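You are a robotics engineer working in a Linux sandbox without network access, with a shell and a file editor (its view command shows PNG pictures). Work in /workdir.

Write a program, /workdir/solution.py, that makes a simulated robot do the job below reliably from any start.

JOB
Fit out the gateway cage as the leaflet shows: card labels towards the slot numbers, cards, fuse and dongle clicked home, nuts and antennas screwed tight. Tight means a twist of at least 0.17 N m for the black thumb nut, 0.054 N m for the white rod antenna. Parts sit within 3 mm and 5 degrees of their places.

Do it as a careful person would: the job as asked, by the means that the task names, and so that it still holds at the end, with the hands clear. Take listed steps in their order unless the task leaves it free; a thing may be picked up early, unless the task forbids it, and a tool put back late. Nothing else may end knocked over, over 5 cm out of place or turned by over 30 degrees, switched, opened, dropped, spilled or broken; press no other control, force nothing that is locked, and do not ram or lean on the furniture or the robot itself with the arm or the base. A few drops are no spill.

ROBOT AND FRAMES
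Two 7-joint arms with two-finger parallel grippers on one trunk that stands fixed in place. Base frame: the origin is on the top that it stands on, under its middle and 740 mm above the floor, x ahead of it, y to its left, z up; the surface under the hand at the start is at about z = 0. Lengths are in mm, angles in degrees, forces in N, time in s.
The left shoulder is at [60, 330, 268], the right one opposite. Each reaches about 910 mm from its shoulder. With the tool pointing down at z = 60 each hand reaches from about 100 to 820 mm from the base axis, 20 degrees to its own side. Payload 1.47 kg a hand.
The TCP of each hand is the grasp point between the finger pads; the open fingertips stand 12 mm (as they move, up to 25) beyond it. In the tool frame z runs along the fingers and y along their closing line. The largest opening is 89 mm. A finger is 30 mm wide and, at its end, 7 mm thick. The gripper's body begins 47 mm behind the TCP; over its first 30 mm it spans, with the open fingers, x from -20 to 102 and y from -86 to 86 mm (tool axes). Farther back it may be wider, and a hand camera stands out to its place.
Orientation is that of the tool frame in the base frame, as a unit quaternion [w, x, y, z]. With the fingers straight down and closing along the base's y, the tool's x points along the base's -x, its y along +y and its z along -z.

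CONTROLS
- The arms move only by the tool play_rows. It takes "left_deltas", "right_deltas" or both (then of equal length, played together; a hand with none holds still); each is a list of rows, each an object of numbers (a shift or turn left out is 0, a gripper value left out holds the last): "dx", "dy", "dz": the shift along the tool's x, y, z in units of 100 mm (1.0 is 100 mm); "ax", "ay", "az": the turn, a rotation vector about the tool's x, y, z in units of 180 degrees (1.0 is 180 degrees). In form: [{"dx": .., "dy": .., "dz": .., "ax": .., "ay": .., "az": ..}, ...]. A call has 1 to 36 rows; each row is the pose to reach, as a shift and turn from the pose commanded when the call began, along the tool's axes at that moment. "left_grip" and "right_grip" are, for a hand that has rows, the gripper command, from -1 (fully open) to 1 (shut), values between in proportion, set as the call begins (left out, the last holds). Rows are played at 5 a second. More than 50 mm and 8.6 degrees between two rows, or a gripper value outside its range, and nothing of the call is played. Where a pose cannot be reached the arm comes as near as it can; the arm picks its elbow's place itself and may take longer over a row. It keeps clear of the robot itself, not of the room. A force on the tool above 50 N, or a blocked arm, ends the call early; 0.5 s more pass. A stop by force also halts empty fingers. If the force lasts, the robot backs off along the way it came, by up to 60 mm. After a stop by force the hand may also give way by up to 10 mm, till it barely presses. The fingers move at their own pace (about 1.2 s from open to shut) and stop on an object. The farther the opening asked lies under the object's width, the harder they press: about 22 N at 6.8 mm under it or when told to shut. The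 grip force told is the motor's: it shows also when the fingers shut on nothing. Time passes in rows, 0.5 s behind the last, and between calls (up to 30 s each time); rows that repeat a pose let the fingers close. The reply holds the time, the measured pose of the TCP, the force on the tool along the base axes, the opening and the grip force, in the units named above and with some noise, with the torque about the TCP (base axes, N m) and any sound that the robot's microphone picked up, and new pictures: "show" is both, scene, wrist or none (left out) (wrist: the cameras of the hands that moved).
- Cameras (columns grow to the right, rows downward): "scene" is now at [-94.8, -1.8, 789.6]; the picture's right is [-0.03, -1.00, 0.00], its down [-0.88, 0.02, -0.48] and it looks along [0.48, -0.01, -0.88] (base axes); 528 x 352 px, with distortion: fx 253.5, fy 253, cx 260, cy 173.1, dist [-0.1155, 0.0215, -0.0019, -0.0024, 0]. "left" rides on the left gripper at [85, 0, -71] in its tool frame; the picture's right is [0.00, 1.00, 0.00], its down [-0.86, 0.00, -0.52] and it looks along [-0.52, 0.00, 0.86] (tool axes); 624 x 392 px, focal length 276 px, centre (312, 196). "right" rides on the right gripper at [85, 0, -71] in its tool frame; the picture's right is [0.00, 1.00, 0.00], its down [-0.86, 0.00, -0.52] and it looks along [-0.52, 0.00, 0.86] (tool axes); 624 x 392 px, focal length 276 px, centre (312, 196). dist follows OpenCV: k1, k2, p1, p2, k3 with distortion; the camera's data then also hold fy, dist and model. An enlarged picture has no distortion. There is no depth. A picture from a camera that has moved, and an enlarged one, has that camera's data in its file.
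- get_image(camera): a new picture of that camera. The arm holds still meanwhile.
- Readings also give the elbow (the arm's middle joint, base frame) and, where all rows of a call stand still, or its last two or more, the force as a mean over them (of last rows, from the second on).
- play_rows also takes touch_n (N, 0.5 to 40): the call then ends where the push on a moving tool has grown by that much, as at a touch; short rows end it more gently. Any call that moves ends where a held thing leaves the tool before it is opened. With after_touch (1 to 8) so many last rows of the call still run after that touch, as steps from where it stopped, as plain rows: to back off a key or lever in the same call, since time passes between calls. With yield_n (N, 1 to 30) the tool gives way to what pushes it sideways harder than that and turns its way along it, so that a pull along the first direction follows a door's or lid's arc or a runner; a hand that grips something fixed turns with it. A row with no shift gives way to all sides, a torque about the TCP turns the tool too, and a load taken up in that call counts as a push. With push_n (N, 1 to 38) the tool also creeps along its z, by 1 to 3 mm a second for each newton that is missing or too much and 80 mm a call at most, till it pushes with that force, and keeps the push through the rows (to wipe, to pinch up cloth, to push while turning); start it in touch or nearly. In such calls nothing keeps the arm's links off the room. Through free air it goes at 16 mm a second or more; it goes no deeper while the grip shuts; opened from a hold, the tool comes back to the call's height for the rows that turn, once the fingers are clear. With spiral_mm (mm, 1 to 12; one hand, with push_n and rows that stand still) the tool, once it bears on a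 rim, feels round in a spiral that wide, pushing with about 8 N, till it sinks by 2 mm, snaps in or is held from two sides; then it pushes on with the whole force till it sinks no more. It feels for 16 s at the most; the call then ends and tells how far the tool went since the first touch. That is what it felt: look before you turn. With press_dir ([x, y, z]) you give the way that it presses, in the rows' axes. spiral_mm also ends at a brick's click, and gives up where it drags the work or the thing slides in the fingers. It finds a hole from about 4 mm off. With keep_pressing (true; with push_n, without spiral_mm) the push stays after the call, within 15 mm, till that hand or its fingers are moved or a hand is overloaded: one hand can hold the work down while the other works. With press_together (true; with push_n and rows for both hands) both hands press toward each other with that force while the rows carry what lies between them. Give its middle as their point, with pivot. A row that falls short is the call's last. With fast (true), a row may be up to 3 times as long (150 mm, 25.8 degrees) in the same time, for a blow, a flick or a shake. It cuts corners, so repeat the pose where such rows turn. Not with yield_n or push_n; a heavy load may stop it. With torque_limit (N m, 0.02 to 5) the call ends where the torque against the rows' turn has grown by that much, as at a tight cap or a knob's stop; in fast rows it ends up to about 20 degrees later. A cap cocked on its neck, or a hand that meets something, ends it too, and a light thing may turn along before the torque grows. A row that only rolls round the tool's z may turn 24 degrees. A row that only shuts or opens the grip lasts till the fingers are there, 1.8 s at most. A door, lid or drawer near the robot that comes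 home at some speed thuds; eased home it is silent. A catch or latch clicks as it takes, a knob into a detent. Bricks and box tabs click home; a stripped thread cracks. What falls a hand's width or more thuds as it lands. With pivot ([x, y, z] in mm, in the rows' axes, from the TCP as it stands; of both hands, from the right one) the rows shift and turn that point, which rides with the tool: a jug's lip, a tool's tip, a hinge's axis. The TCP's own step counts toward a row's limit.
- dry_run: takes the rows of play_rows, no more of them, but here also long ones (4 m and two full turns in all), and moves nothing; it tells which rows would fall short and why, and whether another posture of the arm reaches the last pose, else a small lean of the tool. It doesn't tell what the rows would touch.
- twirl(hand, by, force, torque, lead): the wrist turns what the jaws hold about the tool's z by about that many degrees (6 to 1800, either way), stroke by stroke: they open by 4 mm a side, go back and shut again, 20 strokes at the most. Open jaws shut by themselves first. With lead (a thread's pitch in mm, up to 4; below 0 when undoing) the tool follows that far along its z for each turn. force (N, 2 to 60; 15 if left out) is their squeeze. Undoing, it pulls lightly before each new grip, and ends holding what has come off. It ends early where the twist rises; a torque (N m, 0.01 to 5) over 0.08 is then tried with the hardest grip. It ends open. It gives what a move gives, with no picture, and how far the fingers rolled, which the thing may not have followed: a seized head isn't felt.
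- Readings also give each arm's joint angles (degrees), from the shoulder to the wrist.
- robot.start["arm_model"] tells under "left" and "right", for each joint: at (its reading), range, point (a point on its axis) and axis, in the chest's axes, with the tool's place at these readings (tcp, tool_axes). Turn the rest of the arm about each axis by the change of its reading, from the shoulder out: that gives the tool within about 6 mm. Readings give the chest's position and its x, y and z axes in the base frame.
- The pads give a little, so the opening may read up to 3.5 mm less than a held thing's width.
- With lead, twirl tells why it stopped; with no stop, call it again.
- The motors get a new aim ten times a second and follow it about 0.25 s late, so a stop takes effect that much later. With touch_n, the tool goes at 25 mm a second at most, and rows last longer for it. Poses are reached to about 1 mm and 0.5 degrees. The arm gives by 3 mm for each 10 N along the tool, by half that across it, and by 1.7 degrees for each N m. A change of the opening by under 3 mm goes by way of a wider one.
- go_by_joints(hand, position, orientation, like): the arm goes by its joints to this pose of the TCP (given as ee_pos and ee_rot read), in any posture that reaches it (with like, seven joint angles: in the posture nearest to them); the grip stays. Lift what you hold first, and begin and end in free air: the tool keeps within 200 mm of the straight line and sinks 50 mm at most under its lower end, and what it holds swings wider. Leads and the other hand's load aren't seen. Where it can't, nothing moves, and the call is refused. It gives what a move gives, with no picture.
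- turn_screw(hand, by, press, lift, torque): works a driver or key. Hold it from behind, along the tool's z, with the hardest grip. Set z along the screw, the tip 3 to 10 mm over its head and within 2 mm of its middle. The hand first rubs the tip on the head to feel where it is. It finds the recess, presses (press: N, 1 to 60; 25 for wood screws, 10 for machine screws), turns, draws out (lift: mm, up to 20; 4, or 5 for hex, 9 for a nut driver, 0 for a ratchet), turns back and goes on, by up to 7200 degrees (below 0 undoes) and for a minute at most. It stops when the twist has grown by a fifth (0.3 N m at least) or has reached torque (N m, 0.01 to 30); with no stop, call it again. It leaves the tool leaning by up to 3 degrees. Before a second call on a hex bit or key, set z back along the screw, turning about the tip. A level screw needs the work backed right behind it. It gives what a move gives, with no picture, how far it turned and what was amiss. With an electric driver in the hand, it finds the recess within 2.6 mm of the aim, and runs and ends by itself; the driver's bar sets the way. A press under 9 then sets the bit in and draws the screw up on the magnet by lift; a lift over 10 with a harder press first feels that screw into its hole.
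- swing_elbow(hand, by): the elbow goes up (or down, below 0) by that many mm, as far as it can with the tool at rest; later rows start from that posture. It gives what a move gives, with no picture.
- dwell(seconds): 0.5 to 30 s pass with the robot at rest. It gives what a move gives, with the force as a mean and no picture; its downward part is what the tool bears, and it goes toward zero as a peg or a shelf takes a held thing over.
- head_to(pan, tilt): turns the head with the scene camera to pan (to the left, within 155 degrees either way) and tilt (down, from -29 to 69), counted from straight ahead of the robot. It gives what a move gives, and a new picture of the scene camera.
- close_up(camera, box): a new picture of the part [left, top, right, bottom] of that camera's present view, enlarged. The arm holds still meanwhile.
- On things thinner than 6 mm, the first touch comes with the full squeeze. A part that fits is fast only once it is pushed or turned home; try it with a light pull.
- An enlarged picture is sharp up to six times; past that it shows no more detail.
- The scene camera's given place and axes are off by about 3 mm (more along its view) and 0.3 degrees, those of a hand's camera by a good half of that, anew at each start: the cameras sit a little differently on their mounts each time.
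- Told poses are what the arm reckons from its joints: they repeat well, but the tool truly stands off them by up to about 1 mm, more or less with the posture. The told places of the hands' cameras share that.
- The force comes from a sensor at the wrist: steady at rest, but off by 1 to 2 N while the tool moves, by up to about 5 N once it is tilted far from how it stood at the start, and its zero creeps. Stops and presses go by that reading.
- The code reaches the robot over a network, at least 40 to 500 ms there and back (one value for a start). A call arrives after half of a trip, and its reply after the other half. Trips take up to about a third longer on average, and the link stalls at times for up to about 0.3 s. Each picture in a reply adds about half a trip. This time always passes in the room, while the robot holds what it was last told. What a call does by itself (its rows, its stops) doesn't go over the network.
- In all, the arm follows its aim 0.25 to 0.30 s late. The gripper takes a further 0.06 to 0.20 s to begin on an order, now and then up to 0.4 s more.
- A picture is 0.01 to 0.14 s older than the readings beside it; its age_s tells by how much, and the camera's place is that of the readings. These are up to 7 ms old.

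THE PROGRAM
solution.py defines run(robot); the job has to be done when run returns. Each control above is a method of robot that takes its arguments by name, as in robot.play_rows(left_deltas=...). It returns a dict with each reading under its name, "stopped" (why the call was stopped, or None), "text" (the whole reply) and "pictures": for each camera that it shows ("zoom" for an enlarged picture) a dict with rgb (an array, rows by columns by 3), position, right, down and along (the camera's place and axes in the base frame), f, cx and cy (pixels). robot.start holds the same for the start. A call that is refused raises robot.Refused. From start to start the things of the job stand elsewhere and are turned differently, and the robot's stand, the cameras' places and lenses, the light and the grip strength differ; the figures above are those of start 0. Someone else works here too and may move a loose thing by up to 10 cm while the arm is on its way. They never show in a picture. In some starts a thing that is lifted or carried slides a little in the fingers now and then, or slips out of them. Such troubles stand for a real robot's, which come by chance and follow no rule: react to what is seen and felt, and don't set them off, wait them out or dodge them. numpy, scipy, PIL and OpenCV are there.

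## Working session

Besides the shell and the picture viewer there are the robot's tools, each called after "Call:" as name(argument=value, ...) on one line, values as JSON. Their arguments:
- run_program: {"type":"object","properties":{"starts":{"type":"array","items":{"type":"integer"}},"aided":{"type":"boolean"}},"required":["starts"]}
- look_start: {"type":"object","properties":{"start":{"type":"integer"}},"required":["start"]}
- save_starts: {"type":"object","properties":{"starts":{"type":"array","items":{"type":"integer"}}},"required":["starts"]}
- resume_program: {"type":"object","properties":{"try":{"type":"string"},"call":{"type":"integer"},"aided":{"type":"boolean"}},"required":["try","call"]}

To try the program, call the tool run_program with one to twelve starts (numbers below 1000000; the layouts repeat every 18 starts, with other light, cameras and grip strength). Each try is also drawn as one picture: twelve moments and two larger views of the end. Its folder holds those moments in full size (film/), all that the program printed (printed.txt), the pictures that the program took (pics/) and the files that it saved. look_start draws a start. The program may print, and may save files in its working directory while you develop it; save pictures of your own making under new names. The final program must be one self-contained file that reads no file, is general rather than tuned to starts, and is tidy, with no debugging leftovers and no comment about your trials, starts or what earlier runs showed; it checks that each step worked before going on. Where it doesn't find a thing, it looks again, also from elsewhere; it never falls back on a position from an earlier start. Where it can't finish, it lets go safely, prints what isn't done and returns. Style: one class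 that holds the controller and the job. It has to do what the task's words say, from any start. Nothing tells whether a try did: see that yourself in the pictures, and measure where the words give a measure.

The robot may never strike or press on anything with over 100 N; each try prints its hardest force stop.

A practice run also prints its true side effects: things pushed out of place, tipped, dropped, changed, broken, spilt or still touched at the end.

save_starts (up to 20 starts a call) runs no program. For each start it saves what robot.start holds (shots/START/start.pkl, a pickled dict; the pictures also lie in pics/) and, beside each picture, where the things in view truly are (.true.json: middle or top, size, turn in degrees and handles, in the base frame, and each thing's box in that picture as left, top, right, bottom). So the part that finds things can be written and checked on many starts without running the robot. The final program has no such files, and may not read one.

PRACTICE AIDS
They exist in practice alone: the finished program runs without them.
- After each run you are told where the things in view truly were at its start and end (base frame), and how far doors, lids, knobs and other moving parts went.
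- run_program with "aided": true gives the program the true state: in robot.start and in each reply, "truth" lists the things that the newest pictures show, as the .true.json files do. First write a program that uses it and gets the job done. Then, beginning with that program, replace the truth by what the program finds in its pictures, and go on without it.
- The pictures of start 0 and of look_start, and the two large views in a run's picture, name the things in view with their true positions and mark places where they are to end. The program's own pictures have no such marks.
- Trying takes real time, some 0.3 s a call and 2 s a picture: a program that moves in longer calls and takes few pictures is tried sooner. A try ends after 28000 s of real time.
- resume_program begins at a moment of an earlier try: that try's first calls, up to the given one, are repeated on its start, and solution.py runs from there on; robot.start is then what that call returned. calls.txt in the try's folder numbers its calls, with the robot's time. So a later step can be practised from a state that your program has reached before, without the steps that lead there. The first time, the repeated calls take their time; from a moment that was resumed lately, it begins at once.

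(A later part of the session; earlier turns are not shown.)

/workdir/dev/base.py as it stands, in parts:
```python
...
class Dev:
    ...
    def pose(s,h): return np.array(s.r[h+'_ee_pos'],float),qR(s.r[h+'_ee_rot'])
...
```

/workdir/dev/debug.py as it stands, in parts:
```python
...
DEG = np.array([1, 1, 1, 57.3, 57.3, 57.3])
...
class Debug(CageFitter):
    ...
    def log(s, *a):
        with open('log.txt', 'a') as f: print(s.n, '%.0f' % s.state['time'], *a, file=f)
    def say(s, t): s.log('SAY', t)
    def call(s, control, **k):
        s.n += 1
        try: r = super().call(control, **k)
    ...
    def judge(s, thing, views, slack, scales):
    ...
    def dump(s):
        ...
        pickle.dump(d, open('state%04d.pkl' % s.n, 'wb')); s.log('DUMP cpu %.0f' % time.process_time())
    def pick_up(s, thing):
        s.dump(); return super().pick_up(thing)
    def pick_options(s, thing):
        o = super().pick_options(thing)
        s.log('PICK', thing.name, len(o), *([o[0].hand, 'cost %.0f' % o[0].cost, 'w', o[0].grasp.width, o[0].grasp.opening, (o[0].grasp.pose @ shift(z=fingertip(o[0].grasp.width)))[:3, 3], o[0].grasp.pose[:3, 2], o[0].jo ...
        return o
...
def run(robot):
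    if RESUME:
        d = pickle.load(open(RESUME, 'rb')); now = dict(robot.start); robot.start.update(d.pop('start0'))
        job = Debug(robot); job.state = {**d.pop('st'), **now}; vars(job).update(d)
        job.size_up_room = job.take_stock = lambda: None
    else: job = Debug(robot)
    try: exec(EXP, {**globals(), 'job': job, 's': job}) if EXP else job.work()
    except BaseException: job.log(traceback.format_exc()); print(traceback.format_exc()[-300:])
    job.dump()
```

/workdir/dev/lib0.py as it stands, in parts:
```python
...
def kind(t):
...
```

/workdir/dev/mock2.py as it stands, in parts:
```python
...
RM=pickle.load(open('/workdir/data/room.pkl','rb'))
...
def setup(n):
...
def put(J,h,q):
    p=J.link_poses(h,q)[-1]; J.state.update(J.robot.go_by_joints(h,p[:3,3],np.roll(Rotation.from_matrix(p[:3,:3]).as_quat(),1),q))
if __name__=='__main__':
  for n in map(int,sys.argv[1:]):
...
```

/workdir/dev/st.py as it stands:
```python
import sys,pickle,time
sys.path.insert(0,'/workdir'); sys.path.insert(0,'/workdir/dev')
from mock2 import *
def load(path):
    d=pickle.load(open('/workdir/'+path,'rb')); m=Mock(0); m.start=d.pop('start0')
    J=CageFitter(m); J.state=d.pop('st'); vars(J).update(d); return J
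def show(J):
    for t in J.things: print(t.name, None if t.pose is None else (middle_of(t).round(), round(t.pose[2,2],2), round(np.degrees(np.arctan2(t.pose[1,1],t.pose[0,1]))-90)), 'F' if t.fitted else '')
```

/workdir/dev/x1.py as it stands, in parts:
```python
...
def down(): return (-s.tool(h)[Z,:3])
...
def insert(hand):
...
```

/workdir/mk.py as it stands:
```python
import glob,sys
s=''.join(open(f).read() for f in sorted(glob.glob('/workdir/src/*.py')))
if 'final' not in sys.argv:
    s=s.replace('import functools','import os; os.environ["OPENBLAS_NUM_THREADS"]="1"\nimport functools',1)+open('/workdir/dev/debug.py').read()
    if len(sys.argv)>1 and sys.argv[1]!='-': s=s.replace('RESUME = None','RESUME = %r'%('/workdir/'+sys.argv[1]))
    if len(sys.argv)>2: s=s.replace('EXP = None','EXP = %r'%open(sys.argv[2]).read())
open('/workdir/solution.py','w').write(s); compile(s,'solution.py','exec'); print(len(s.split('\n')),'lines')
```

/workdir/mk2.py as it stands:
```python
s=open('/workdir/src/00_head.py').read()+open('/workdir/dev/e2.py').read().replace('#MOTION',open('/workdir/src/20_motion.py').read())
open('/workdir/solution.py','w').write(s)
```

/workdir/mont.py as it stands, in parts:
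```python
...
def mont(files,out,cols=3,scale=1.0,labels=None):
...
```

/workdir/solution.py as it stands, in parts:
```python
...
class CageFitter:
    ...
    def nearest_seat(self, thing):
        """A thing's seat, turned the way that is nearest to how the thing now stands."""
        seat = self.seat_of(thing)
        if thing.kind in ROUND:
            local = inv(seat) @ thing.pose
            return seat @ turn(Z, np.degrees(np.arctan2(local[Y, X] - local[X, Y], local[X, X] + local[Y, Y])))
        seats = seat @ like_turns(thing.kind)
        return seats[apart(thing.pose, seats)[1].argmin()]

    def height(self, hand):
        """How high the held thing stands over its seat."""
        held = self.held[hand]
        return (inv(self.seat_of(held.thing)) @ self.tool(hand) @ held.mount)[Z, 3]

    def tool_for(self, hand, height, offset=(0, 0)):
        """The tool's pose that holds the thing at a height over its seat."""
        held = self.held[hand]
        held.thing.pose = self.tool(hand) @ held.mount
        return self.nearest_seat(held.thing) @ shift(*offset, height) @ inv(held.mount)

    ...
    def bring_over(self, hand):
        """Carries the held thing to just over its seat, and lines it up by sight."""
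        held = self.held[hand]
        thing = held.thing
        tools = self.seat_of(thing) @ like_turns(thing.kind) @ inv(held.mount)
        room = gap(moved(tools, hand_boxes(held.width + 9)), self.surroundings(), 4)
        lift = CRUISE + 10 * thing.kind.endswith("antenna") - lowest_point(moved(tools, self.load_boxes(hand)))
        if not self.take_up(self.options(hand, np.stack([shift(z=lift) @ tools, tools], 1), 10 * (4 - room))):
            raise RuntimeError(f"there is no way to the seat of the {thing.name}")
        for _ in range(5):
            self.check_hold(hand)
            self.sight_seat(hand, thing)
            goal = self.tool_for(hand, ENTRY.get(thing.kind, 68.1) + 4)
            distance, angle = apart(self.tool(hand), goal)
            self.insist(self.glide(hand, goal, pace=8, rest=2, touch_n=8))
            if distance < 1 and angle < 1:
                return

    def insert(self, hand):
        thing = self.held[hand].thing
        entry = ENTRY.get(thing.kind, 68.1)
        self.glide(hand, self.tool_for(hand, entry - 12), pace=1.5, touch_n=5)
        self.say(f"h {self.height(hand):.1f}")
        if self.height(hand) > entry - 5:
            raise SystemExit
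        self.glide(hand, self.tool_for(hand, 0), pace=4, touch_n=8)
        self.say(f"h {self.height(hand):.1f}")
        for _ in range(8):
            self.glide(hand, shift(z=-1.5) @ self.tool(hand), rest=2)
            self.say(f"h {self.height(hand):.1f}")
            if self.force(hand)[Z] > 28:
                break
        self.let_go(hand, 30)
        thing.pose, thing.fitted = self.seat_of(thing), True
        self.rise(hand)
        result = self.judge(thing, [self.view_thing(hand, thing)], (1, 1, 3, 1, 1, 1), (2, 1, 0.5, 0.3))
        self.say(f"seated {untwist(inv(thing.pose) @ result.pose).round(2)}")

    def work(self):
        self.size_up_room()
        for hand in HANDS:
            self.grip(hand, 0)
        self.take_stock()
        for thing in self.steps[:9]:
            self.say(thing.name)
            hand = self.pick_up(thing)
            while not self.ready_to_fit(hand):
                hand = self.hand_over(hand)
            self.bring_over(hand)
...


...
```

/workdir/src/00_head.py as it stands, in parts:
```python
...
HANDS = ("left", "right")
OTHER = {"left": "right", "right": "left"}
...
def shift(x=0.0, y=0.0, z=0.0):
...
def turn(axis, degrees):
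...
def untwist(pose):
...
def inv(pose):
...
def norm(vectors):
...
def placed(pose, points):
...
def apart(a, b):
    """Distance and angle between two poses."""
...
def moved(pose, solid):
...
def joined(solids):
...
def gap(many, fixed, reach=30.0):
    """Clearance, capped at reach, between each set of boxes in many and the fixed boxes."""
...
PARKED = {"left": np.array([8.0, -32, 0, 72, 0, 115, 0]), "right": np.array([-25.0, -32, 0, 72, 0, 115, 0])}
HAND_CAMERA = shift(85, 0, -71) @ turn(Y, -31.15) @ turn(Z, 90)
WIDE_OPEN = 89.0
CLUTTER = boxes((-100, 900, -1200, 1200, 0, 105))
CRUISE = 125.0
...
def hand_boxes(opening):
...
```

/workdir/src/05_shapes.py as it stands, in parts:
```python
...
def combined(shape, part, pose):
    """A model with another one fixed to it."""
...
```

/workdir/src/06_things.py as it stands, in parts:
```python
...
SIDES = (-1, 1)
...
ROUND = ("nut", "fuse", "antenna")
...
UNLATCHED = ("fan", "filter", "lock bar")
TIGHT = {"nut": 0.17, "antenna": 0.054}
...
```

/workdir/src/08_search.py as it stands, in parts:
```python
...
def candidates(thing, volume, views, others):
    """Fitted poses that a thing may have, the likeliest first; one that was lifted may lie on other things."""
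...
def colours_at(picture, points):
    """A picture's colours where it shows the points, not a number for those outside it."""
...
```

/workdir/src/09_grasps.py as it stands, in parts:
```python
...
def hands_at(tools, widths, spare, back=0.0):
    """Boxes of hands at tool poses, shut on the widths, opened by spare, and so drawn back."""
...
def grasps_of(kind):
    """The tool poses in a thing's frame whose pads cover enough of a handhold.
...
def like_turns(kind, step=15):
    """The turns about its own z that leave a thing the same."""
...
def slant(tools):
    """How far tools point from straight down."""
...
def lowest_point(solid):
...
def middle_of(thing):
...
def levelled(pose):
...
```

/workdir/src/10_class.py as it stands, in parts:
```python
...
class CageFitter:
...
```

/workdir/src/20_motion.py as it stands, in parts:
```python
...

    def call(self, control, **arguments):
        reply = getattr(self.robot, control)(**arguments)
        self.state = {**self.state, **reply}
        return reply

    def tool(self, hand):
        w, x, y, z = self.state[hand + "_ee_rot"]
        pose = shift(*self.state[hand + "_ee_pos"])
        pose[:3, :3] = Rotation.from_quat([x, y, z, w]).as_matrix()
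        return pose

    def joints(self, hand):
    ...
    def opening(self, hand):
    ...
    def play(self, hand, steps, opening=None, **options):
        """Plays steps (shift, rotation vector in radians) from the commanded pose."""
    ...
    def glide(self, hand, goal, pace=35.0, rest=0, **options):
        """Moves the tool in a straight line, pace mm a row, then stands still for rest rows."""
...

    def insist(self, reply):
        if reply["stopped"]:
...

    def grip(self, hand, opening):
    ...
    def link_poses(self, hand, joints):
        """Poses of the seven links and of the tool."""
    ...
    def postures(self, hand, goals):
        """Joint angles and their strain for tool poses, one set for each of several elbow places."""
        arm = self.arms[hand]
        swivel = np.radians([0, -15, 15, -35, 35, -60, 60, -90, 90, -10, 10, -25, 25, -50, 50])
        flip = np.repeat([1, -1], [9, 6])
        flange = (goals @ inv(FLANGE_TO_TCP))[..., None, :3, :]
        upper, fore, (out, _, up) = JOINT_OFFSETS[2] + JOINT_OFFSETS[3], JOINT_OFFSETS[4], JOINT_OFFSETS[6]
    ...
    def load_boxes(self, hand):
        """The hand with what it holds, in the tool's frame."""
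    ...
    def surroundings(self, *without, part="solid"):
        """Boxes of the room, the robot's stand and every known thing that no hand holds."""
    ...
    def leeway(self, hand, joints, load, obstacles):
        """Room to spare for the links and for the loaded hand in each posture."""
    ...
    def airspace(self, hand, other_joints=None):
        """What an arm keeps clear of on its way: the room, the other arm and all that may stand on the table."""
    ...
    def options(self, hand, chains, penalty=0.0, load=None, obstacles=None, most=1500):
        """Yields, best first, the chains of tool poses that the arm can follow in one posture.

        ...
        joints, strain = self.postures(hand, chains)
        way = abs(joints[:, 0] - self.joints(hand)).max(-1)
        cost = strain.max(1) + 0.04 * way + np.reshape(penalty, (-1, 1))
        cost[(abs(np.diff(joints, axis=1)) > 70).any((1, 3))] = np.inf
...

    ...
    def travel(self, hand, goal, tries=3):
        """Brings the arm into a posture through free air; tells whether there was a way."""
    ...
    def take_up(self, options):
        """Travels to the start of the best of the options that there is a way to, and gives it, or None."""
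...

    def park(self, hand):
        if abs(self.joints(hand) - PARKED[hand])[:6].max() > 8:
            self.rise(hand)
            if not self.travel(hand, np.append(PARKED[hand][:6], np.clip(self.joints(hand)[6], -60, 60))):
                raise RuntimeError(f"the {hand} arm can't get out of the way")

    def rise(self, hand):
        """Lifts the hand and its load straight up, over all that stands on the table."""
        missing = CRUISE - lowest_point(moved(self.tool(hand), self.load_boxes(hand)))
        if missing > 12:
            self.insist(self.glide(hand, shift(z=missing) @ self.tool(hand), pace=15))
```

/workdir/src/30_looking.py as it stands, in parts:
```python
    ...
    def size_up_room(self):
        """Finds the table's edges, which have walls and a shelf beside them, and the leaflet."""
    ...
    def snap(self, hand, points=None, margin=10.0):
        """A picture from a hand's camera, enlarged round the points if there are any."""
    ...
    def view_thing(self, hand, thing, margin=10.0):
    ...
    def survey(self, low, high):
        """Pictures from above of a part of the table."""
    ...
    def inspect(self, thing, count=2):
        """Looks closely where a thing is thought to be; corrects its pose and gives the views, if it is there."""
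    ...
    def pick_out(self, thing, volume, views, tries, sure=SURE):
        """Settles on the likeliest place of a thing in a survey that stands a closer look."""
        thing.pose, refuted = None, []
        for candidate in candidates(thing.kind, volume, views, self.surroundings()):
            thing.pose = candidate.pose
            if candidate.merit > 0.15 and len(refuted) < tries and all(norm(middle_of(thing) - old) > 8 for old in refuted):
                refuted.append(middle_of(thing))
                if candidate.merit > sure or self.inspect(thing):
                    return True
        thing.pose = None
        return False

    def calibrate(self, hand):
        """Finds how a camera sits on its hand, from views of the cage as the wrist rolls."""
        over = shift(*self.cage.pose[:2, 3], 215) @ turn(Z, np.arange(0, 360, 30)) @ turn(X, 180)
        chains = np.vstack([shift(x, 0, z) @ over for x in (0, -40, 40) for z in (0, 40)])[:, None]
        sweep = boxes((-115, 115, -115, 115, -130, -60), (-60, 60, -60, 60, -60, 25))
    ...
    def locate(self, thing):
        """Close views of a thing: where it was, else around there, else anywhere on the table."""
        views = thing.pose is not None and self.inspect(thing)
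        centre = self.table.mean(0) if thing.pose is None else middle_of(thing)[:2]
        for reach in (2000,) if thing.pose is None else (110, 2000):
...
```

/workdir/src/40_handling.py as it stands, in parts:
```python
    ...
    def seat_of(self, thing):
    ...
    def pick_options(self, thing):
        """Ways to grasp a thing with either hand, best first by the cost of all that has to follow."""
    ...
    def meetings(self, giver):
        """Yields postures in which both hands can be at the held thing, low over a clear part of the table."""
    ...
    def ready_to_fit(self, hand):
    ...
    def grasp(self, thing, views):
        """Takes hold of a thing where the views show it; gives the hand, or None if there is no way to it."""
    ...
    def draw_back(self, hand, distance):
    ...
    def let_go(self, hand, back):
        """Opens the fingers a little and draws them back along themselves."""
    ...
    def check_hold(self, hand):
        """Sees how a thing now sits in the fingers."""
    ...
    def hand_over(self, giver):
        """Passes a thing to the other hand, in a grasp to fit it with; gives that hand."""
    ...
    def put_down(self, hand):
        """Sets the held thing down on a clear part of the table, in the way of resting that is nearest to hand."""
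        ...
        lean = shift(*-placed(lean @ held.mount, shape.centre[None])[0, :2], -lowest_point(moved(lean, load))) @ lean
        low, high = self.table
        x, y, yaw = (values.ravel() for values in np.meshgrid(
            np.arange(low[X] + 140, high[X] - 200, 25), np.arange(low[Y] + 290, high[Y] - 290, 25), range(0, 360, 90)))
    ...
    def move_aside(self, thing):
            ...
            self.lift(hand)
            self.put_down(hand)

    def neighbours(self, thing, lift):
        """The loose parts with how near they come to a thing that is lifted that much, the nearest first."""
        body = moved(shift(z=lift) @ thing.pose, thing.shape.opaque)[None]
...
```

```bash
cd /workdir && cat > src/50_fitting.py <<'E'

    # ------------------------------------------------------------ fitting the parts

    def nearest_seat(self, thing):
        """A thing's seat, turned the way that is nearest to how the thing now stands."""
        seat = self.seat_of(thing)
        if thing.kind in ROUND:
            local = levelled(inv(seat) @ thing.pose)
            return seat @ shift(*-local[:2, 3]) @ local
        seats = seat @ like_turns(thing.kind)
        return seats[apart(thing.pose, seats)[1].argmin()]

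    def in_line(self, thing):
        """Whether a thing is already on its way into its seat."""
        error = untwist(inv(self.nearest_seat(thing)) @ thing.pose)
        return norm(error[:2]) < 3 and np.degrees(norm(error[3:])) < 5 and -4 < error[Z] < thing.entry - 1

    def height(self, hand):
        """How high the held thing stands over its seat."""
        held = self.held[hand]
        return (inv(self.seat_of(held.thing)) @ self.tool(hand) @ held.mount)[Z, 3]

    def tool_for(self, hand, height):
        """The tool's pose that holds the thing at a height over its seat."""
        held = self.held[hand]
        held.thing.pose = self.tool(hand) @ held.mount
        return self.nearest_seat(held.thing) @ shift(z=height) @ inv(held.mount)

    def lower(self, hand, height, **options):
        """Takes the held thing straight to a height over its seat."""
        return self.glide(hand, shift(z=height - self.height(hand)) @ self.tool(hand), **options)

    def press(self, hand, force, **options):
        """Presses straight down."""
        return self.play(hand, np.zeros((4, 6)), push_n=force, press_dir=(-self.tool(hand)[Z, :3]).tolist(), **options)

    def sight_cage(self, hand):
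        """Sees anew, past the held thing, where the cage stands."""
        view, held = self.view_thing(hand, self.cage), self.held[hand]
        view.blockers = joined([view.blockers, moved(self.tool(hand) @ held.mount, held.thing.shape.solid) + [0, 0, 0, 0, 1]])
        result = self.judge(self.cage, [view], (3, 3, 0.2, 0.05, 0.05, 3), (2, 1, 0.5, 0.25))
        if result.score < 0.35:
            raise RuntimeError("the cage isn't where it was")
        self.cage.pose = levelled(result.pose)

    def bring_over(self, hand):
        """Carries the held thing to just over its seat, and lines it up by sight."""
        held = self.held[hand]
        thing = held.thing
        tools = self.seat_of(thing) @ like_turns(thing.kind) @ inv(held.mount)
        room = gap(hands_at(tools, held.width, 8), self.surroundings(), 4)
        tools, room = tools[room > 0], room[room > 0]
        lift = np.maximum(CRUISE - lowest_point(moved(tools, self.load_boxes(hand))), thing.entry + 20)
        self.park(OTHER[hand])
        if not self.take_up(self.options(hand, np.stack([shift(z=lift) @ tools, tools], 1), 10 * (4 - room))):
            raise RuntimeError(f"there is no way to the seat of the {thing.name}")
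        for _ in range(5):
            self.check_hold(hand)
            self.sight_cage(hand)
            goal = self.tool_for(hand, thing.entry + 4)
            close = max(apart(self.tool(hand), goal)) < 1
            self.insist(self.glide(hand, goal, pace=8, touch_n=6))
            self.settle(hand, goal)
            if close:
                break

    def enter(self, hand):
        """Lowers the held thing into its guides, or onto its stud, feeling for the way if it meets a rim."""
        thing = self.held[hand].thing
        self.lower(hand, thing.entry - 9, pace=1.5, touch_n=4)
        if self.height(hand) > thing.entry - (7 if thing.entry > 20 else 3):
            self.press(hand, 8, spiral_mm=3.5)
        if self.height(hand) > thing.entry - (7 if thing.entry > 20 else 1):
            raise RuntimeError(f"the {thing.name} didn't find its way in")

    def push_home(self, hand):
        """Presses the held thing into its seat, harder each time till it has clicked or lies on it."""
        thing = self.held[hand].thing
        self.lower(hand, 0, pace=4, touch_n=7)
        for force in (6, 12, 17, 22, 28, 36):
            reply = self.press(hand, force)
            if self.height(hand) < 1.5 and (thing.kind in UNLATCHED or "heard" in reply):
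                break
        self.press(hand, 1)
        self.let_go(hand, 25)

    def screw_tight(self, hand):
        held = self.held[hand]
        thing = held.thing
        self.press(hand, 4)
        self.say(f"h {self.height(hand):.1f}")
        self.held[hand] = None
        for _ in range(4):
            reply = self.call("twirl", hand=hand, by=1800, lead=0.7, torque=1.3 * TIGHT[thing.kind])
            thing.pose = self.tool(hand) @ held.mount
            self.say(f"off {untwist(inv(self.nearest_seat(thing)) @ thing.pose)}")
            if reply["stopped"]:
                break
        self.draw_back(hand, 25)

    def confirm(self, hand, thing):
        """Sees that a thing sits in its place; from then on it is part of the cage."""
        self.rise(hand)
        view = self.view_thing(hand, thing, 25)
        thing.pose = seat = self.nearest_seat(thing)
        result = self.judge(thing, [view], (1, 1, 3, 1, 1, 1), (2, 1, 0.5, 0.3))
        distance, angle = apart(seat, result.pose)
        if result.score < 0.3 or distance > 2.5 or angle > 4:
            raise RuntimeError(f"the {thing.name} doesn't sit in its place")
        self.cage.shape = combined(self.cage.shape, thing.shape, inv(self.cage.pose) @ seat)
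        thing.pose, thing.fitted = None, True

    def fit_part(self, thing):
        views = self.locate(thing)
        for room, other in self.neighbours(thing, 6):
            if room < 0 and middle_of(other)[Z] > middle_of(thing)[Z] and self.move_aside(other):
                views = self.locate(thing)
        hand = self.grasp(thing, views)
        if not hand:
            any(self.move_aside(other) for room, other in self.neighbours(thing, 0) if room < 25)
            raise RuntimeError(f"there was no way to grasp the {thing.name}")
        if not self.in_line(thing):
            self.lift(hand)
            if not self.ready_to_fit(hand):
                hand = self.hand_over(hand)
            self.bring_over(hand)
            self.enter(hand)
        if thing.kind in TIGHT:
            self.screw_tight(hand)
        else:
            self.push_home(hand)
        self.confirm(hand, thing)

    def free_hands(self):
        """After a mishap: takes both hands out of the way, putting down what they hold."""
        for hand in sorted(HANDS, key=lambda hand: self.held[hand] is not None) * 2:
            try:
                self.rise(hand)
                if self.held[hand]:
                    self.put_down(hand)
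            except RuntimeError as trouble:
                self.say(trouble)

    def persist(self, action, *arguments):
        """Tries an action till it goes through; tells whether it did."""
        for _ in range(ATTEMPTS):
            try:
                action(*arguments)
                return True
            except (RuntimeError, self.robot.Refused) as trouble:
                self.say(trouble)
                self.free_hands()
        return False

    def work(self):
        if self.persist(self.take_stock):
            for thing in self.steps:
                if not (thing.fitted or self.persist(self.fit_part, thing)):
                    break
                self.say(f"the {thing.name} is fitted")
        for hand in HANDS:
            self.persist(self.park, hand)
        missing = [thing.name for thing in self.steps if not thing.fitted]
        self.say("not done: " + ", ".join(missing) if missing else "the cage is fitted out")


def run(robot):
    CageFitter(robot).work()
E
python - <<'E'
p='/workdir/src/40_handling.py'
s=open(p).read()
s=s.replace('''            self.put_down(hand)

    def neighbours''','''            self.put_down(hand)
        return bool(hand)

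    def neighbours''')
open(p,'w').write(s)
p='/workdir/src/20_motion.py'
s=open(p).read()
s=s.replace('''        self.state = {**self.state, **reply}
        return reply
''','''        self.state = {**self.state, **reply}
        for hand, held in self.held.items():
            if held and self.opening(hand) < EMPTY:
                self.held[hand], thing = None, held.thing
                fall = shift(z=-np.arange(0, 400, 2)) @ self.tool(hand) @ held.mount
                thing.pose = fall[np.argmax(gap(moved(fall, thing.shape.opaque), self.surroundings(thing)) < -1)]
                raise RuntimeError(f"the {thing.name} slipped out of the fingers")
        return reply
''').replace('''    def call(self, control, **arguments):
''','''    def call(self, control, **arguments):
        """Calls a control, keeps its readings and notices when a held thing is gone."""
''')
s=s.replace('''    def park(self, hand):
        if abs(self.joints(hand) - PARKED[hand])[:6].max() > 8:
            self.rise(hand)
            if not self.travel(hand, np.append(PARKED[hand][:6], np.clip(self.joints(hand)[6], -60, 60))):
                raise RuntimeError(f"the {hand} arm can't get out of the way")
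''','''    def park(self, hand):
        """Takes an arm out of the way, the other one first if that blocks it."""
        def retire(arm):
            self.rise(arm)
            return self.travel(arm, np.append(PARKED[arm][:6], np.clip(self.joints(arm)[6], -60, 60)))

        parked = abs(self.joints(hand) - PARKED[hand])[:6].max() < 8
        if not (parked or retire(hand) or retire(OTHER[hand]) and retire(hand)):
            raise RuntimeError(f"the {hand} arm can't get out of the way")
''')
s=s.replace('''    def insist(self''','''    def settle(self, hand, goal):
        """Takes out what is left of the way to a pose in free air."""
        for _ in range(3):
            distance, angle = apart(self.tool(hand), goal)
            if distance > 0.4 or angle > 0.25:
                self.glide(hand, goal, rest=1, touch_n=6)

    def insist(self''')
open(p,'w').write(s)
p='/workdir/src/30_looking.py'
s=open(p).read()
s=s.replace('''        thing.pose, refuted = None, []
        for candidate in candidates(thing.kind, volume, views, self.surroundings()):
            thing.pose = candidate.pose
            if candidate.merit > 0.15 and len(refuted) < tries and all(norm(middle_of(thing) - old) > 8 for old in refuted):
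                refuted.append(middle_of(thing))
                if candidate.merit > sure or self.inspect(thing):
                    return True
''','''        thing.pose, refuted = None, []
        twins = [placed(self.seat_of(twin) if twin.fitted else twin.pose, twin.shape.centre[None])[0]
                 for twin in self.things if twin.kind == thing.kind and (twin.fitted or twin.pose is not None)]

        def apart_from(places):
            return all(norm(middle_of(thing) - place) > 8 for place in places)

        for candidate in candidates(thing, volume, views, self.surroundings()):
            thing.pose = candidate.pose
            if candidate.merit > 0.15 and len(refuted) < tries and apart_from(refuted + twins):
                refuted.append(middle_of(thing))
                if candidate.merit > sure or self.inspect(thing) and apart_from(twins):
                    return True
''')
s=s.replace('''        low, high = self.table
        shots = self.survey(''','''        self.size_up_room()
        for hand in HANDS:
            self.grip(hand, 0)
        low, high = self.table
        shots = self.survey(''')
s=s.replace('''        views = thing.pose is not None and self.inspect(thing)
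''','''        for twin in self.steps:
            if thing.pose is None and twin.kind == thing.kind:
                thing.pose, twin.pose = twin.pose, None
        views = thing.pose is not None and self.inspect(thing)
''')
open(p,'w').write(s)
p='/workdir/dev/debug.py'
s=open(p).read()
s=s.replace('''    def pick_up(s, thing):
        s.dump(); return super().pick_up(thing)''','''    def fit_part(s, thing):
        s.dump(); s.log('PART', thing.name); return super().fit_part(thing)
    def press(s, hand, force, **k):
        r = super().press(hand, force, **k); s.off(hand); return r
    def lower(s, hand, height, **k):
        r = super().lower(hand, height, **k); s.off(hand); return r
    def off(s, h):
        t = s.held[h].thing; t.pose = s.tool(h) @ s.held[h].mount
        s.log('  OFF', untwist(inv(s.nearest_seat(t)) @ t.pose) * DEG)''')
s=s.replace("o[0].grasp.opening","o[0].grasp.spare").replace("job.size_up_room = job.take_stock = lambda: None","job.take_stock = lambda: None")
s=s.replace("    def say(s, t): s.log('SAY', t)","    def say(s, t):\n        s.log('SAY', t)\n        if str(t).startswith(('not done', 'the cage is fitted')): print(str(t)[:60])")
open(p,'w').write(s)
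p='/workdir/dev/mock2.py'
s=open(p).read()
a=s.index("if __name__")
s=s[:a]+'''def plan_all(J,n):
    out=[]; t0=time.time()
    for t in J.steps:
        if t.pose is None: continue
        try:
            O=J.pick_options(t)
            for o in O[:80:8]:
                J.park(OTHER[o.hand]); J.state[o.hand+'_gripper_width']=o.grasp.width+o.grasp.spare
                if J.travel(o.hand,o.joints[0]): break
            else: raise RuntimeError('NOPICK%d'%(len(O)))
            h=o.hand; put(J,h,o.joints[2]); J.held[h]=Record(thing=t,mount=inv(o.grasp.pose),width=o.grasp.width); J.state[h+'_gripper_width']=o.grasp.width; tag=h[0]+'%.0f'%o.cost+'f'*(o.joints[1][5]<0)
            if not J.ready_to_fit(h):
                for a,b,g in itertools.islice(J.meetings(h),0,20,5):
                    J.state[b.hand+'_gripper_width']=g.width+g.spare
                    if J.travel(h,a.joints[0]) and J.travel(b.hand,b.joints[0]): break
                else: raise RuntimeError('NOMEET '+tag)
                put(J,h,a.joints[1]);put(J,b.hand,b.joints[1]);J.held[h]=None;J.held[b.hand]=Record(thing=t,mount=inv(g.pose),width=g.width);J.park(h);h=b.hand;tag+='>%.0f'%(a.cost+b.cost)
            elif slant(o.grasp.pose)>1: tag+='/%.0f'%slant(o.grasp.pose)
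            J.check_hold=lambda h:1/0
            try: J.bring_over(h)
            except ZeroDivisionError: pass
        except RuntimeError as e: tag='!!%s %s'%(e,middle_of(t).round())
        out.append(t.kind[:3]+':'+tag); J.held=dict.fromkeys(HANDS); t.pose=None; t.fitted=True; J.cage.shape=combined(J.cage.shape,t.shape,t.seat)
    print(n,' '.join(out),'t%.0f'%(time.time()-t0),flush=True)
if __name__=='__main__':
  for n in map(int,sys.argv[1:]): plan_all(setup(n),n)
'''
open(p,'w').write(s)
E
python mk.py; (python dev/mock2.py 0 2 6 10 > /tmp/m1 2>&1 &  python dev/mock2.py 3 1 13 15 > /tmp/m2 2>&1; wait); tail -n 12 /tmp/m1 /tmp/m2
```

```text
1805 lines
==> /tmp/m1 <==
Traceback (most recent call last):
  File "/workdir/dev/mock2.py", line 51, in <module>
    for n in map(int,sys.argv[1:]): plan_all(setup(n),n)
                                    ~~~~~~~~^^^^^^^^^^^^
  File "/workdir/dev/mock2.py", line 36, in plan_all
    h=o.hand; put(J,h,o.joints[2]); J.held[h]=Record(thing=t,mount=inv(o.grasp.pose),width=o.grasp.width); J.state[h+'_gripper_width']=o.grasp.width; tag=h[0]+'%.0f'%o.cost+'f'*(o.joints[1][5]<0)
                                                                                                                                                                             ~~~^^~~~~~~~~~~~~~~~~~
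TypeError: can't multiply sequence by non-int of type 'numpy.bool'

==> /tmp/m2 <==
Traceback (most recent call last):
  File "/workdir/dev/mock2.py", line 51, in <module>
    for n in map(int,sys.argv[1:]): plan_all(setup(n),n)
                                    ~~~~~~~~^^^^^^^^^^^^
  File "/workdir/dev/mock2.py", line 36, in plan_all
    h=o.hand; put(J,h,o.joints[2]); J.held[h]=Record(thing=t,mount=inv(o.grasp.pose),width=o.grasp.width); J.state[h+'_gripper_width']=o.grasp.width; tag=h[0]+'%.0f'%o.cost+'f'*(o.joints[1][5]<0)
                                                                                                                                                                             ~~~^^~~~~~~~~~~~~~~~~~
TypeError: can't multiply sequence by non-int of type 'numpy.bool'
```

```bash
cd /workdir && sed -i "s/'f'\*(o.joints\[1\]\[5\]<0)/'f'*int(o.joints[1][5]<0)/" dev/mock2.py && sed -i 's/^WIDE_OPEN = 89.0/WIDE_OPEN, EMPTY = 89.0, 0.8/' src/00_head.py && sed -i 's/-90, 90, -10, 10, -25, 25, -50, 50\])/-90, 90, -30, 30, -50, 50, -75, 75])/' src/20_motion.py && python mk.py; (python dev/mock2.py 0 2 6 10 > /tmp/m1 2>&1 &  python dev/mock2.py 3 1 13 15 > /tmp/m2 2>&1; wait); tail -n 12 /tmp/m1 /tmp/m2 | cut -c1-600
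```

```text
1805 lines
==> /tmp/m1 <==
0 fan:r22 fil:r26 gre:l77>13 red:r22 bla:r43 yel:l23 ora:l17 blu:r69>8 gre:l26 loc:r37 nut:l27 nut:r47 fus:r14 don:l34/15 ant:l14 ant:l15 t19
2 fan:r56/15 fil:r68/15 gre:r112>13 red:r77>10 bla:r82>8 yel:!!NOPICK0 [643. 118.   8.] ora:l80>10 blu:l22 gre:l26 loc:r47 nut:l19 nut:l24 fus:l24/15 don:r45/15 ant:l217/15 ant:!!NOMEET l223 [ 286. -415.   36.] t29
6 fan:l36/15 fil:r34 gre:r55/15 red:r92>68 bla:!!NOPICK0 [  42. -470.    6.] yel:l28 ora:r87>13 blu:l18 gre:r77>12 loc:l72 nut:r39 nut:l28 fus:r25 don:r44/15 ant:r79f ant:!!NOMEET l225 [ 237. -465.   35.] t17
10 fan:r20 fil:r26 gre:r184f/45 red:r81>7 bla:r22 yel:r73>13 ora:l75>15 blu:r77>14 gre:l92>12 loc:r35 nut:l21 nut:l18 fus:l29/15 don:l34/15 ant:l14 t12

==> /tmp/m2 <==
3 fan:r25 fil:r26 gre:r35/15 red:r79>13 bla:r68>10 yel:r103>12 ora:l15 blu:l20 gre:r89>13 loc:l66 nut:l20 nut:l48 fus:r30/15 don:r37/15 ant:l217/15 t26
1 fan:r17 fil:r23 gre:l103>10 red:r74>18 bla:r81>11 yel:l86>14 ora:l18 blu:l17 gre:r91>16 loc:r55 nut:l25 nut:l25 fus:r256>11 don:r36/15 ant:l217/15 ant:l220/15 t28
13 fan:r33/15 fil:r33/15 gre:l114>12 red:l85>63 bla:l82>9 yel:l87>15 ora:l24 blu:l31 gre:l131>13 loc:l102 nut:l121 nut:l37 fus:l24/15 don:l21 ant:r16 ant:l16 t16
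15 fan:l26 fil:r25 gre:l72>7 red:!!NOMEET l272f [147. 481.   8.] bla:r76>10 yel:l86>15 ora:l19 blu:!!NOPICK0 [251. 234.   8.] gre:!!NOPICK0 [476. 195.   8.] loc:!!NOMEET r246 [264. 425.  16.] nut:l85 nut:r20 fus:r14 don:l16 ant:l13 ant:l14 t12
```

```bash
cd /workdir && cat > /tmp/t.py <<'E'
import sys; sys.path.insert(0,'/workdir/dev')
from st import *
from scipy.optimize import least_squares
J=setup(3); h='right'
for r in (120,160,200,240):
  for z in (45,110,190):
    T=shift(60+r,-330,z)@turn(X,180); out=[]
    for q5 in (60,90,120,140,160):
        best=None
        for q3 in (-60,-20,20,60):
          for q6 in (-50,50):
            def f(x):
                q=np.array([x[0],x[1],x[2],x[3],q5,x[4],0]); P=J.link_poses(h,q)[-1]
                return np.r_[P[:3,3]-T[:3,3],200*P[:2,2]]
            s=least_squares(f,[-q3,-10,q3,150,q6])
            if s.cost<1e-3 and abs(s.x[2])<100 and s.x[3]<181 and (best is None or abs(s.x[2])<abs(best[2])): best=s.x
        out.append('%d:'%q5+('-' if best is None else ','.join('%d'%v for v in best)))
    print(r,z,'  '.join(out))
E
python /tmp/t.py
```

```text
120 45 60:-89,160,63,178,-159  90:-  120:88,-51,-61,178,-52  140:68,-30,-47,173,-34  160:41,-18,-29,170,-28
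120 110 60:-  90:-  120:-  140:76,-54,-43,171,-61  160:41,-35,-25,166,-47
120 190 60:-  90:-  120:-  140:-  160:47,-256,-18,140,-114
160 45 60:-74,160,85,169,-157  90:105,-115,-87,174,-115  120:91,-43,-69,169,-47  140:78,-23,-61,165,-33  160:56,-12,-47,162,-27
160 110 60:-56,-111,58,176,113  90:-  120:131,-136,-56,176,-138  140:75,-42,-50,162,-54  160:45,-25,-33,159,-44
160 190 60:-  90:-  120:-  140:90,-64,-44,157,-81  160:28,-267,-16,139,-125
200 45 60:-39,-51,61,178,52  90:107,-109,-85,165,-109  120:98,-39,-78,161,-46  140:93,-21,-79,157,-33  160:89,-9,-82,154,-28
200 110 60:-55,-88,59,171,92  90:-  120:98,-66,-66,159,-75  140:81,-35,-60,154,-51  160:56,-18,-46,151,-43
200 190 60:-  90:-  120:-  140:86,-52,-51,148,-74  160:53,-28,-37,145,-60
240 45 60:-52,-43,68,170,47  90:110,-103,-84,157,-104  120:106,-39,-88,152,-47  140:-70,21,83,148,-35  160:-56,11,63,146,-30
240 110 60:-60,-73,62,165,81  90:-  120:101,-59,-72,151,-70  140:91,-31,-72,146,-51  160:78,-14,-68,143,-43
240 190 60:-95,-110,47,152,127  90:-  120:117,-90,-55,148,-107  140:89,-44,-59,141,-70  160:63,-22,-50,137,-58
```

```bash
cd /workdir && python - <<'E'
p='/workdir/src/20_motion.py'
s=open(p).read()
a=s.index("        swivel = np.radians("); b=s.index("        flange = (goals")
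s=s[:a]+'''        swivel = np.radians([0, *np.outer([15, 35, 60, 90, 20, 30, 42, 55, 70, 85], SIDES).flat])
        flip = np.repeat([1, -1], [9, 12])
'''+s[b:]
s=s.replace('''one set for each of several elbow places."""''','''for several elbow places and both ways of the wrist."""''')
s=s.replace('''        way = abs(joints[:, 0] - self.joints(hand)).max(-1)
''','''        for k in range(1, chains.shape[1]):
            steps = sum(abs(joints[:, k - 1, :, None, i] - joints[:, k, None, :, i]) for i in (0, 2, 4, 6))
            rows, nearest = np.arange(len(chains))[:, None], (steps + strain[:, k, None]).argmin(-1)
            joints[:, k], strain[:, k] = joints[rows, k, nearest], strain[rows, k, nearest]
        way = abs(joints[:, 0] - self.joints(hand)).max(-1)
''')
open(p,'w').write(s)
E
python mk.py; cat > /tmp/t.py <<'E'
import sys; sys.path.insert(0,'/workdir/dev')
from st import *
def why(J,t):
    G=grasps_of(t.kind); tools=t.pose@G.poses; i=np.flatnonzero(slant(tools)<62)
    room=gap(hands_at(tools[i],G.width[i],6,25),J.surroundings(t),5); j=i[room>.7]
    print(t.name,middle_of(t).round(),'z',t.pose[:3,2].round(2),'y',t.pose[:3,1].round(2),'slant ok',len(i),'free',len(j),np.unique(G.width[j],return_counts=True))
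    for h in HANDS:
      for w in np.unique(G.width[j]):
        k=j[G.width[j]==w][::3]; out=[]
        for dz in (0,130):
            q,c=J.postures(h,shift(z=dz)@tools[k]); ok=np.isfinite(c)
            l,hh=J.leeway(h,q[ok][:2000],hand_boxes(45),J.airspace(h,PARKED[OTHER[h]])) if ok.any() else (np.array([-99]),)*2
            out.append((int(ok.any(1).sum()),int(l.max()),int(hh.max()),int(((l>0)&(hh>8)).sum())))
        print('  ',h,w,out)
if __name__=='__main__':
    for n,k in ((2,5),(6,4),(15,3),(15,7)):
        J=setup(n); why(J,J.steps[k]); print(J.table, RM[n][2][:2,3])
E
cp /tmp/t.py dev/why.py; python dev/why.py;  (python dev/mock2.py 2 6 > /tmp/m1 2>&1 &  python dev/mock2.py 1 15 > /tmp/m2 2>&1; wait); tail -n 12 /tmp/m1 /tmp/m2 | cut -c1-600
```

```text
1809 lines
yellow card of slot 3 [643. 118.   8.] z [ 0.9 -0.4  0.2] y [ 0.4  0.9 -0. ] slant ok 188 free 6 (array([2.4]), array([6]))
   left 2.4 [(2, 16, -69, 0), (2, 17, -4, 0)]
   right 2.4 [(0, -99, -99, 0), (0, -99, -99, 0)]
[[ -52. -856.]
 [ 744.  536.]] [ 544. -158.]
black card of slot 4 [  42. -470.    6.] z [0.9 0.3 0.1] y [ 0.3 -1.   0. ] slant ok 182 free 35 (array([ 2.4, 30. ]), array([ 5, 30]))
   left 2.4 [(0, -99, -99, 0), (0, -99, -99, 0)]
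   left 30.0 [(0, -99, -99, 0), (0, -99, -99, 0)]
   right 2.4 [(1, 18, -67, 0), (0, -99, -99, 0)]
   right 30.0 [(6, 18, -58, 0), (10, 18, 8, 2)]
[[-104. -896.]
 [ 688.  488.]] [ 498. -240.]
red card of slot 1 [147. 481.   8.] z [-1.  -0.1  0.1] y [-0.1  1.   0. ] slant ok 174 free 92 (array([ 2.4, 30. ]), array([46, 46]))
   left 2.4 [(16, 18, -63, 0), (16, 18, 25, 25)]
   left 30.0 [(16, 18, -56, 0), (16, 18, 25, 36)]
   right 2.4 [(0, -99, -99, 0), (0, -99, -99, 0)]
   right 30.0 [(0, -99, -99, 0), (0, -99, -99, 0)]
[[ -52. -552.]
 [ 740.  836.]] [545. 152.]
blue card of slot 6 [251. 234.   8.] z [ 1.  -0.1  0.2] y [0.1 1.  0. ] slant ok 184 free 0 (array([], dtype=float64), array([], dtype=int64))
[[ -52. -552.]
 [ 740.  836.]] [545. 152.]
==> /tmp/m1 <==
2 fan:r54/15 fil:r67/15 gre:r112>13 red:r77>15 bla:r82>8 yel:!!NOPICK0 [643. 118.   8.] ora:l80>21 blu:l18 gre:l26 loc:r47 nut:l19 nut:l24 fus:l24/15 don:r45/15 ant:r119f ant:r92 t31
6 fan:l36/15 fil:r34 gre:r55/15 red:r92>68 bla:!!NOMEET r273f [  42. -470.    6.] yel:l29 ora:r87>23 blu:l18 gre:r77>12 loc:l72 nut:r39 nut:l28 fus:r25 don:r44/15 ant:r79f ant:r100f t17

==> /tmp/m2 <==
1 fan:r17 fil:r23 gre:l103>14 red:r74>16 bla:r81>15 yel:l86>10 ora:l18 blu:l17 gre:r91>16 loc:r55 nut:l25 nut:l25 fus:r256>11 don:r36/15 ant:r96f ant:l221/15 t34
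15 fan:l26 fil:r25 gre:l72>7 red:l139f>32 bla:r75>10 yel:l86>15 ora:l19 blu:!!NOPICK0 [251. 234.   8.] gre:!!NOPICK0 [476. 195.   8.] loc:!!NOMEET r246 [264. 425.  16.] nut:l85 nut:r20 fus:r14 don:l16 ant:l13 ant:l14 t14
```

```bash
cd /workdir && python - <<'E'
import sys; sys.path.insert(0,'/workdir/dev')
from why import *
J=setup(15); show(J)
d=pickle.load(open('data/15.pkl','rb'))
from mont import mont
def best(p):
    S=sorted(d['survey'],key=lambda s:norm(np.array(s['position'])[:2]-p)); return S[0]['rgb']
mont([best([300,200]),best([400,200])],'v/a.png',2)
E
```

```text
cage (array([366., 125.,  51.]), np.float64(1.0), -88) 
tray (array([356., 425.,  17.]), np.float64(1.0), -90) 
tray (array([ 356., -145.,   17.]), np.float64(1.0), -90) 
fan (array([111., -97.,  44.]), np.float64(1.0), -222) 
filter (array([ 408., -221.,   48.]), np.float64(1.0), -90) 
green card of slot 2 (array([ 195., -251.,   12.]), np.float64(-0.01), 70) 
red card of slot 1 (array([147., 481.,   8.]), np.float64(0.15), 5) 
black card of slot 4 (array([223.,  39.,   9.]), np.float64(0.16), -160) 
yellow card of slot 3 (array([392., 318.,  30.]), np.float64(0.19), 60) 
orange card of slot 7 (array([408., 425.,  48.]), np.float64(1.0), -90) 
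blue card of slot 6 (array([251., 234.,   8.]), np.float64(0.16), -4) 
green card of slot 5 (array([476., 195.,   8.]), np.float64(0.15), 16) 
lock bar (array([264., 425.,  16.]), np.float64(1.0), -270) 
nut 1 (array([310., 487.,  13.]), np.float64(1.0), -67) 
nut 2 (array([265., 136.,   9.]), np.float64(1.0), -106) 
fuse (array([401., -44.,  22.]), np.float64(1.0), 13) 
dongle (array([ 286., -170.,   26.]), np.float64(1.0), -90) 
antenna of slot 3 (array([286., -64.,  35.]), np.float64(1.0), -180) 
antenna of slot 7 (array([ 287., -115.,   35.]), np.float64(1.0), -180) 
```

View /workdir/v/a.png

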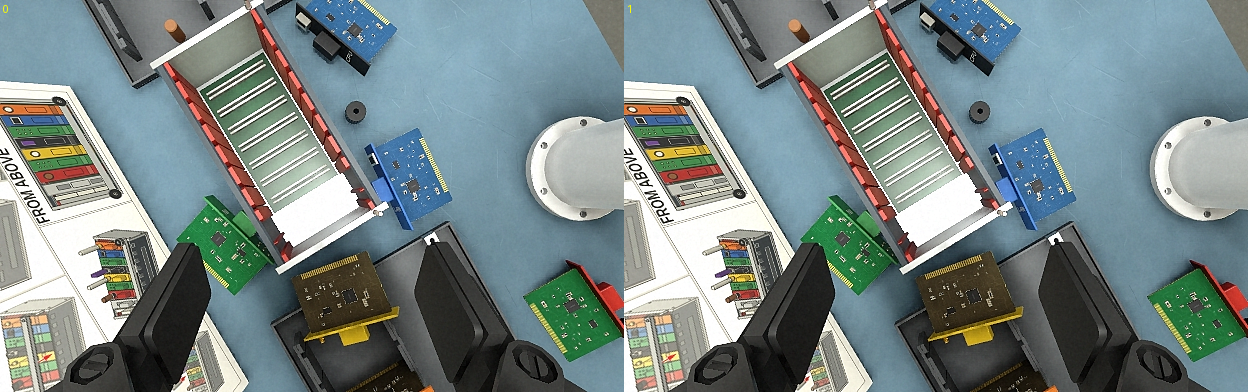

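```bash
cd /workdir && cat > dev/x3.py <<'E'
s.size_up_room(); L=[]
for h in HANDS: s.park(h)
s.grip('left',89)
R=shift(380,-130,330)@turn(Z,-90)@turn(X,180)@turn(Y,-50)
print(s.take_up(s.options('right',R[None,None])) is not None)
cam=R@shift(-300,0,-45)@turn(Y,90)
ch=(cam@turn(Z,np.arange(0,360,90))@inv(HAND_CAMERA))[:,None]
print(s.take_up(s.options('left',ch,0,None,s.airspace('left'))) is not None)
for o in (0,16,44,80):
    s.grip('right',o); s.call('dwell',seconds=1)
    p=s.snap('left',placed(s.tool('right'),np.array([[0,-90,-150],[0,90,-150],[0,-90,25],[0,90,25.]]))).picture
    L.append((p,s.tool('right'),s.opening('right')))
pickle.dump(L,open('hand.pkl','wb'))
E
python mk.py - dev/x3.py
```

```text
1809 lines
```

Call:
run_program(starts=[0], aided=true)

```text
start 0: the program ran to its end; ended at 44 s after 24 calls; force stops 0; side effects: none; picture: runs/016_start0/film.png
truly, at the start (base frame, mm): gateway cage middle [336.0, -60.0, 51.0], turned -90.0 degrees; white dust filter middle [408.0, -421.0, 48.0], turned -90.0 degrees; fan cassette middle [397.0, -336.0, 48.0], turned -36.0 degrees; lock bar middle [264.0, 224.0, 16.0], turned -90.0 degrees; red supply card middle [408.0, 185.0, 48.0], turned -90.0 degrees; green input card middle [206.0, -186.0, 12.0], turned 167.0 degrees; yellow radio card middle [489.0, 351.0, 49.0], turned 133.0 degrees; black logic card middle [429.0, -201.0, 38.0], turned -89.0 degrees; green input card middle [359.0, 130.0, 48.0], turned -73.0 degrees; blue network card middle [485.0, 60.0, 12.0], turned -25.0 degrees; orange radio card middle [408.0, 224.0, 48.0], turned -90.0 degrees; black thumb nut middle [189.0, -48.0, 9.0], turned -115.0 degrees; black thumb nut middle [163.0, 206.0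, 9.0], turned 164.0 degrees; brown fuse carrier middle [486.0, -75.0, 17.0], turned -39.0 degrees; purple licence dongle middle [286.0, -370.0, 26.0], turned -90.0 degrees; white rod antenna middle [286.0, -265.0, 36.0], turned -90.0 degrees
truly, at the end (base frame, mm): gateway cage middle [336.0, -60.0, 51.0], turned -90.0 degrees; white dust filter middle [408.0, -421.0, 48.0], turned -90.0 degrees; fan cassette middle [397.0, -336.0, 48.0], turned -36.0 degrees; lock bar middle [264.0, 224.0, 16.0], turned -90.0 degrees; red supply card middle [408.0, 185.0, 48.0], turned -90.0 degrees; green input card middle [206.0, -186.0, 12.0], turned 167.0 degrees; yellow radio card middle [489.0, 351.0, 49.0], turned 133.0 degrees; black logic card middle [429.0, -201.0, 38.0], turned -89.0 degrees; green input card middle [359.0, 130.0, 48.0], turned -73.0 degrees; blue network card middle [485.0, 60.0, 12.0], turned -25.0 degrees; orange radio card middle [408.0, 224.0, 48.0], turned -90.0 degrees; black thumb nut middle [189.0, -48.0, 9.0], turned -115.0 degrees; black thumb nut middle [163.0, 206.0, 9.0], turned 164.0 degrees; brown fuse carrier middle [486.0, -75.0, 17.0], turned -39.0 degrees; purple licence dongle middle [286.0, -370.0, 26.0], turned -90.0 degrees; white rod antenna middle [286.0, -265.0, 36.0], turned -90.0 degrees
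True
True
```

```bash
cd /workdir && cat > /tmp/t.py <<'E'
import sys; sys.path.insert(0,'/workdir/dev')
from st import *
from mont import mont
L=pickle.load(open('runs/016_start0/hand.pkl','rb')); ims=[]
for p,T,o in L[:3]:
    S=2.8; y,z=np.meshgrid(np.arange(-90,90,1/S),np.arange(-150,30,1/S))
    im=np.nan_to_num(colours_at({**p,'rgb':cv2.resize(p['rgb'],None,fx=3,fy=3),'f':p['f']*3,'cx':p['cx']*3,'cy':p['cy']*3},placed(T,np.dstack([0*y-8,y,z]).reshape(-1,3)).reshape(*y.shape,3)))
    im=np.ascontiguousarray((255*(im.clip(0,255)/255)**.6).astype(np.uint8))
    for b in hand_boxes(o)[:10]: cv2.rectangle(im,tuple(((b[1:,3]-b[1:,4]+[90,150])*S).astype(int)),tuple(((b[1:,3]+b[1:,4]+[90,150])*S).astype(int)),(255,0,0))
    for g in range(-140,100,20):
        for k in range(-140,100,20): cv2.circle(im,(int((g+90)*S),int((k+150)*S)),1,(0,255,0),-1)
    ims.append(im); print(o)
mont(ims,'v/a.png',3)
E
python /tmp/t.py
```

```text
0.0
16.0
44.1
```

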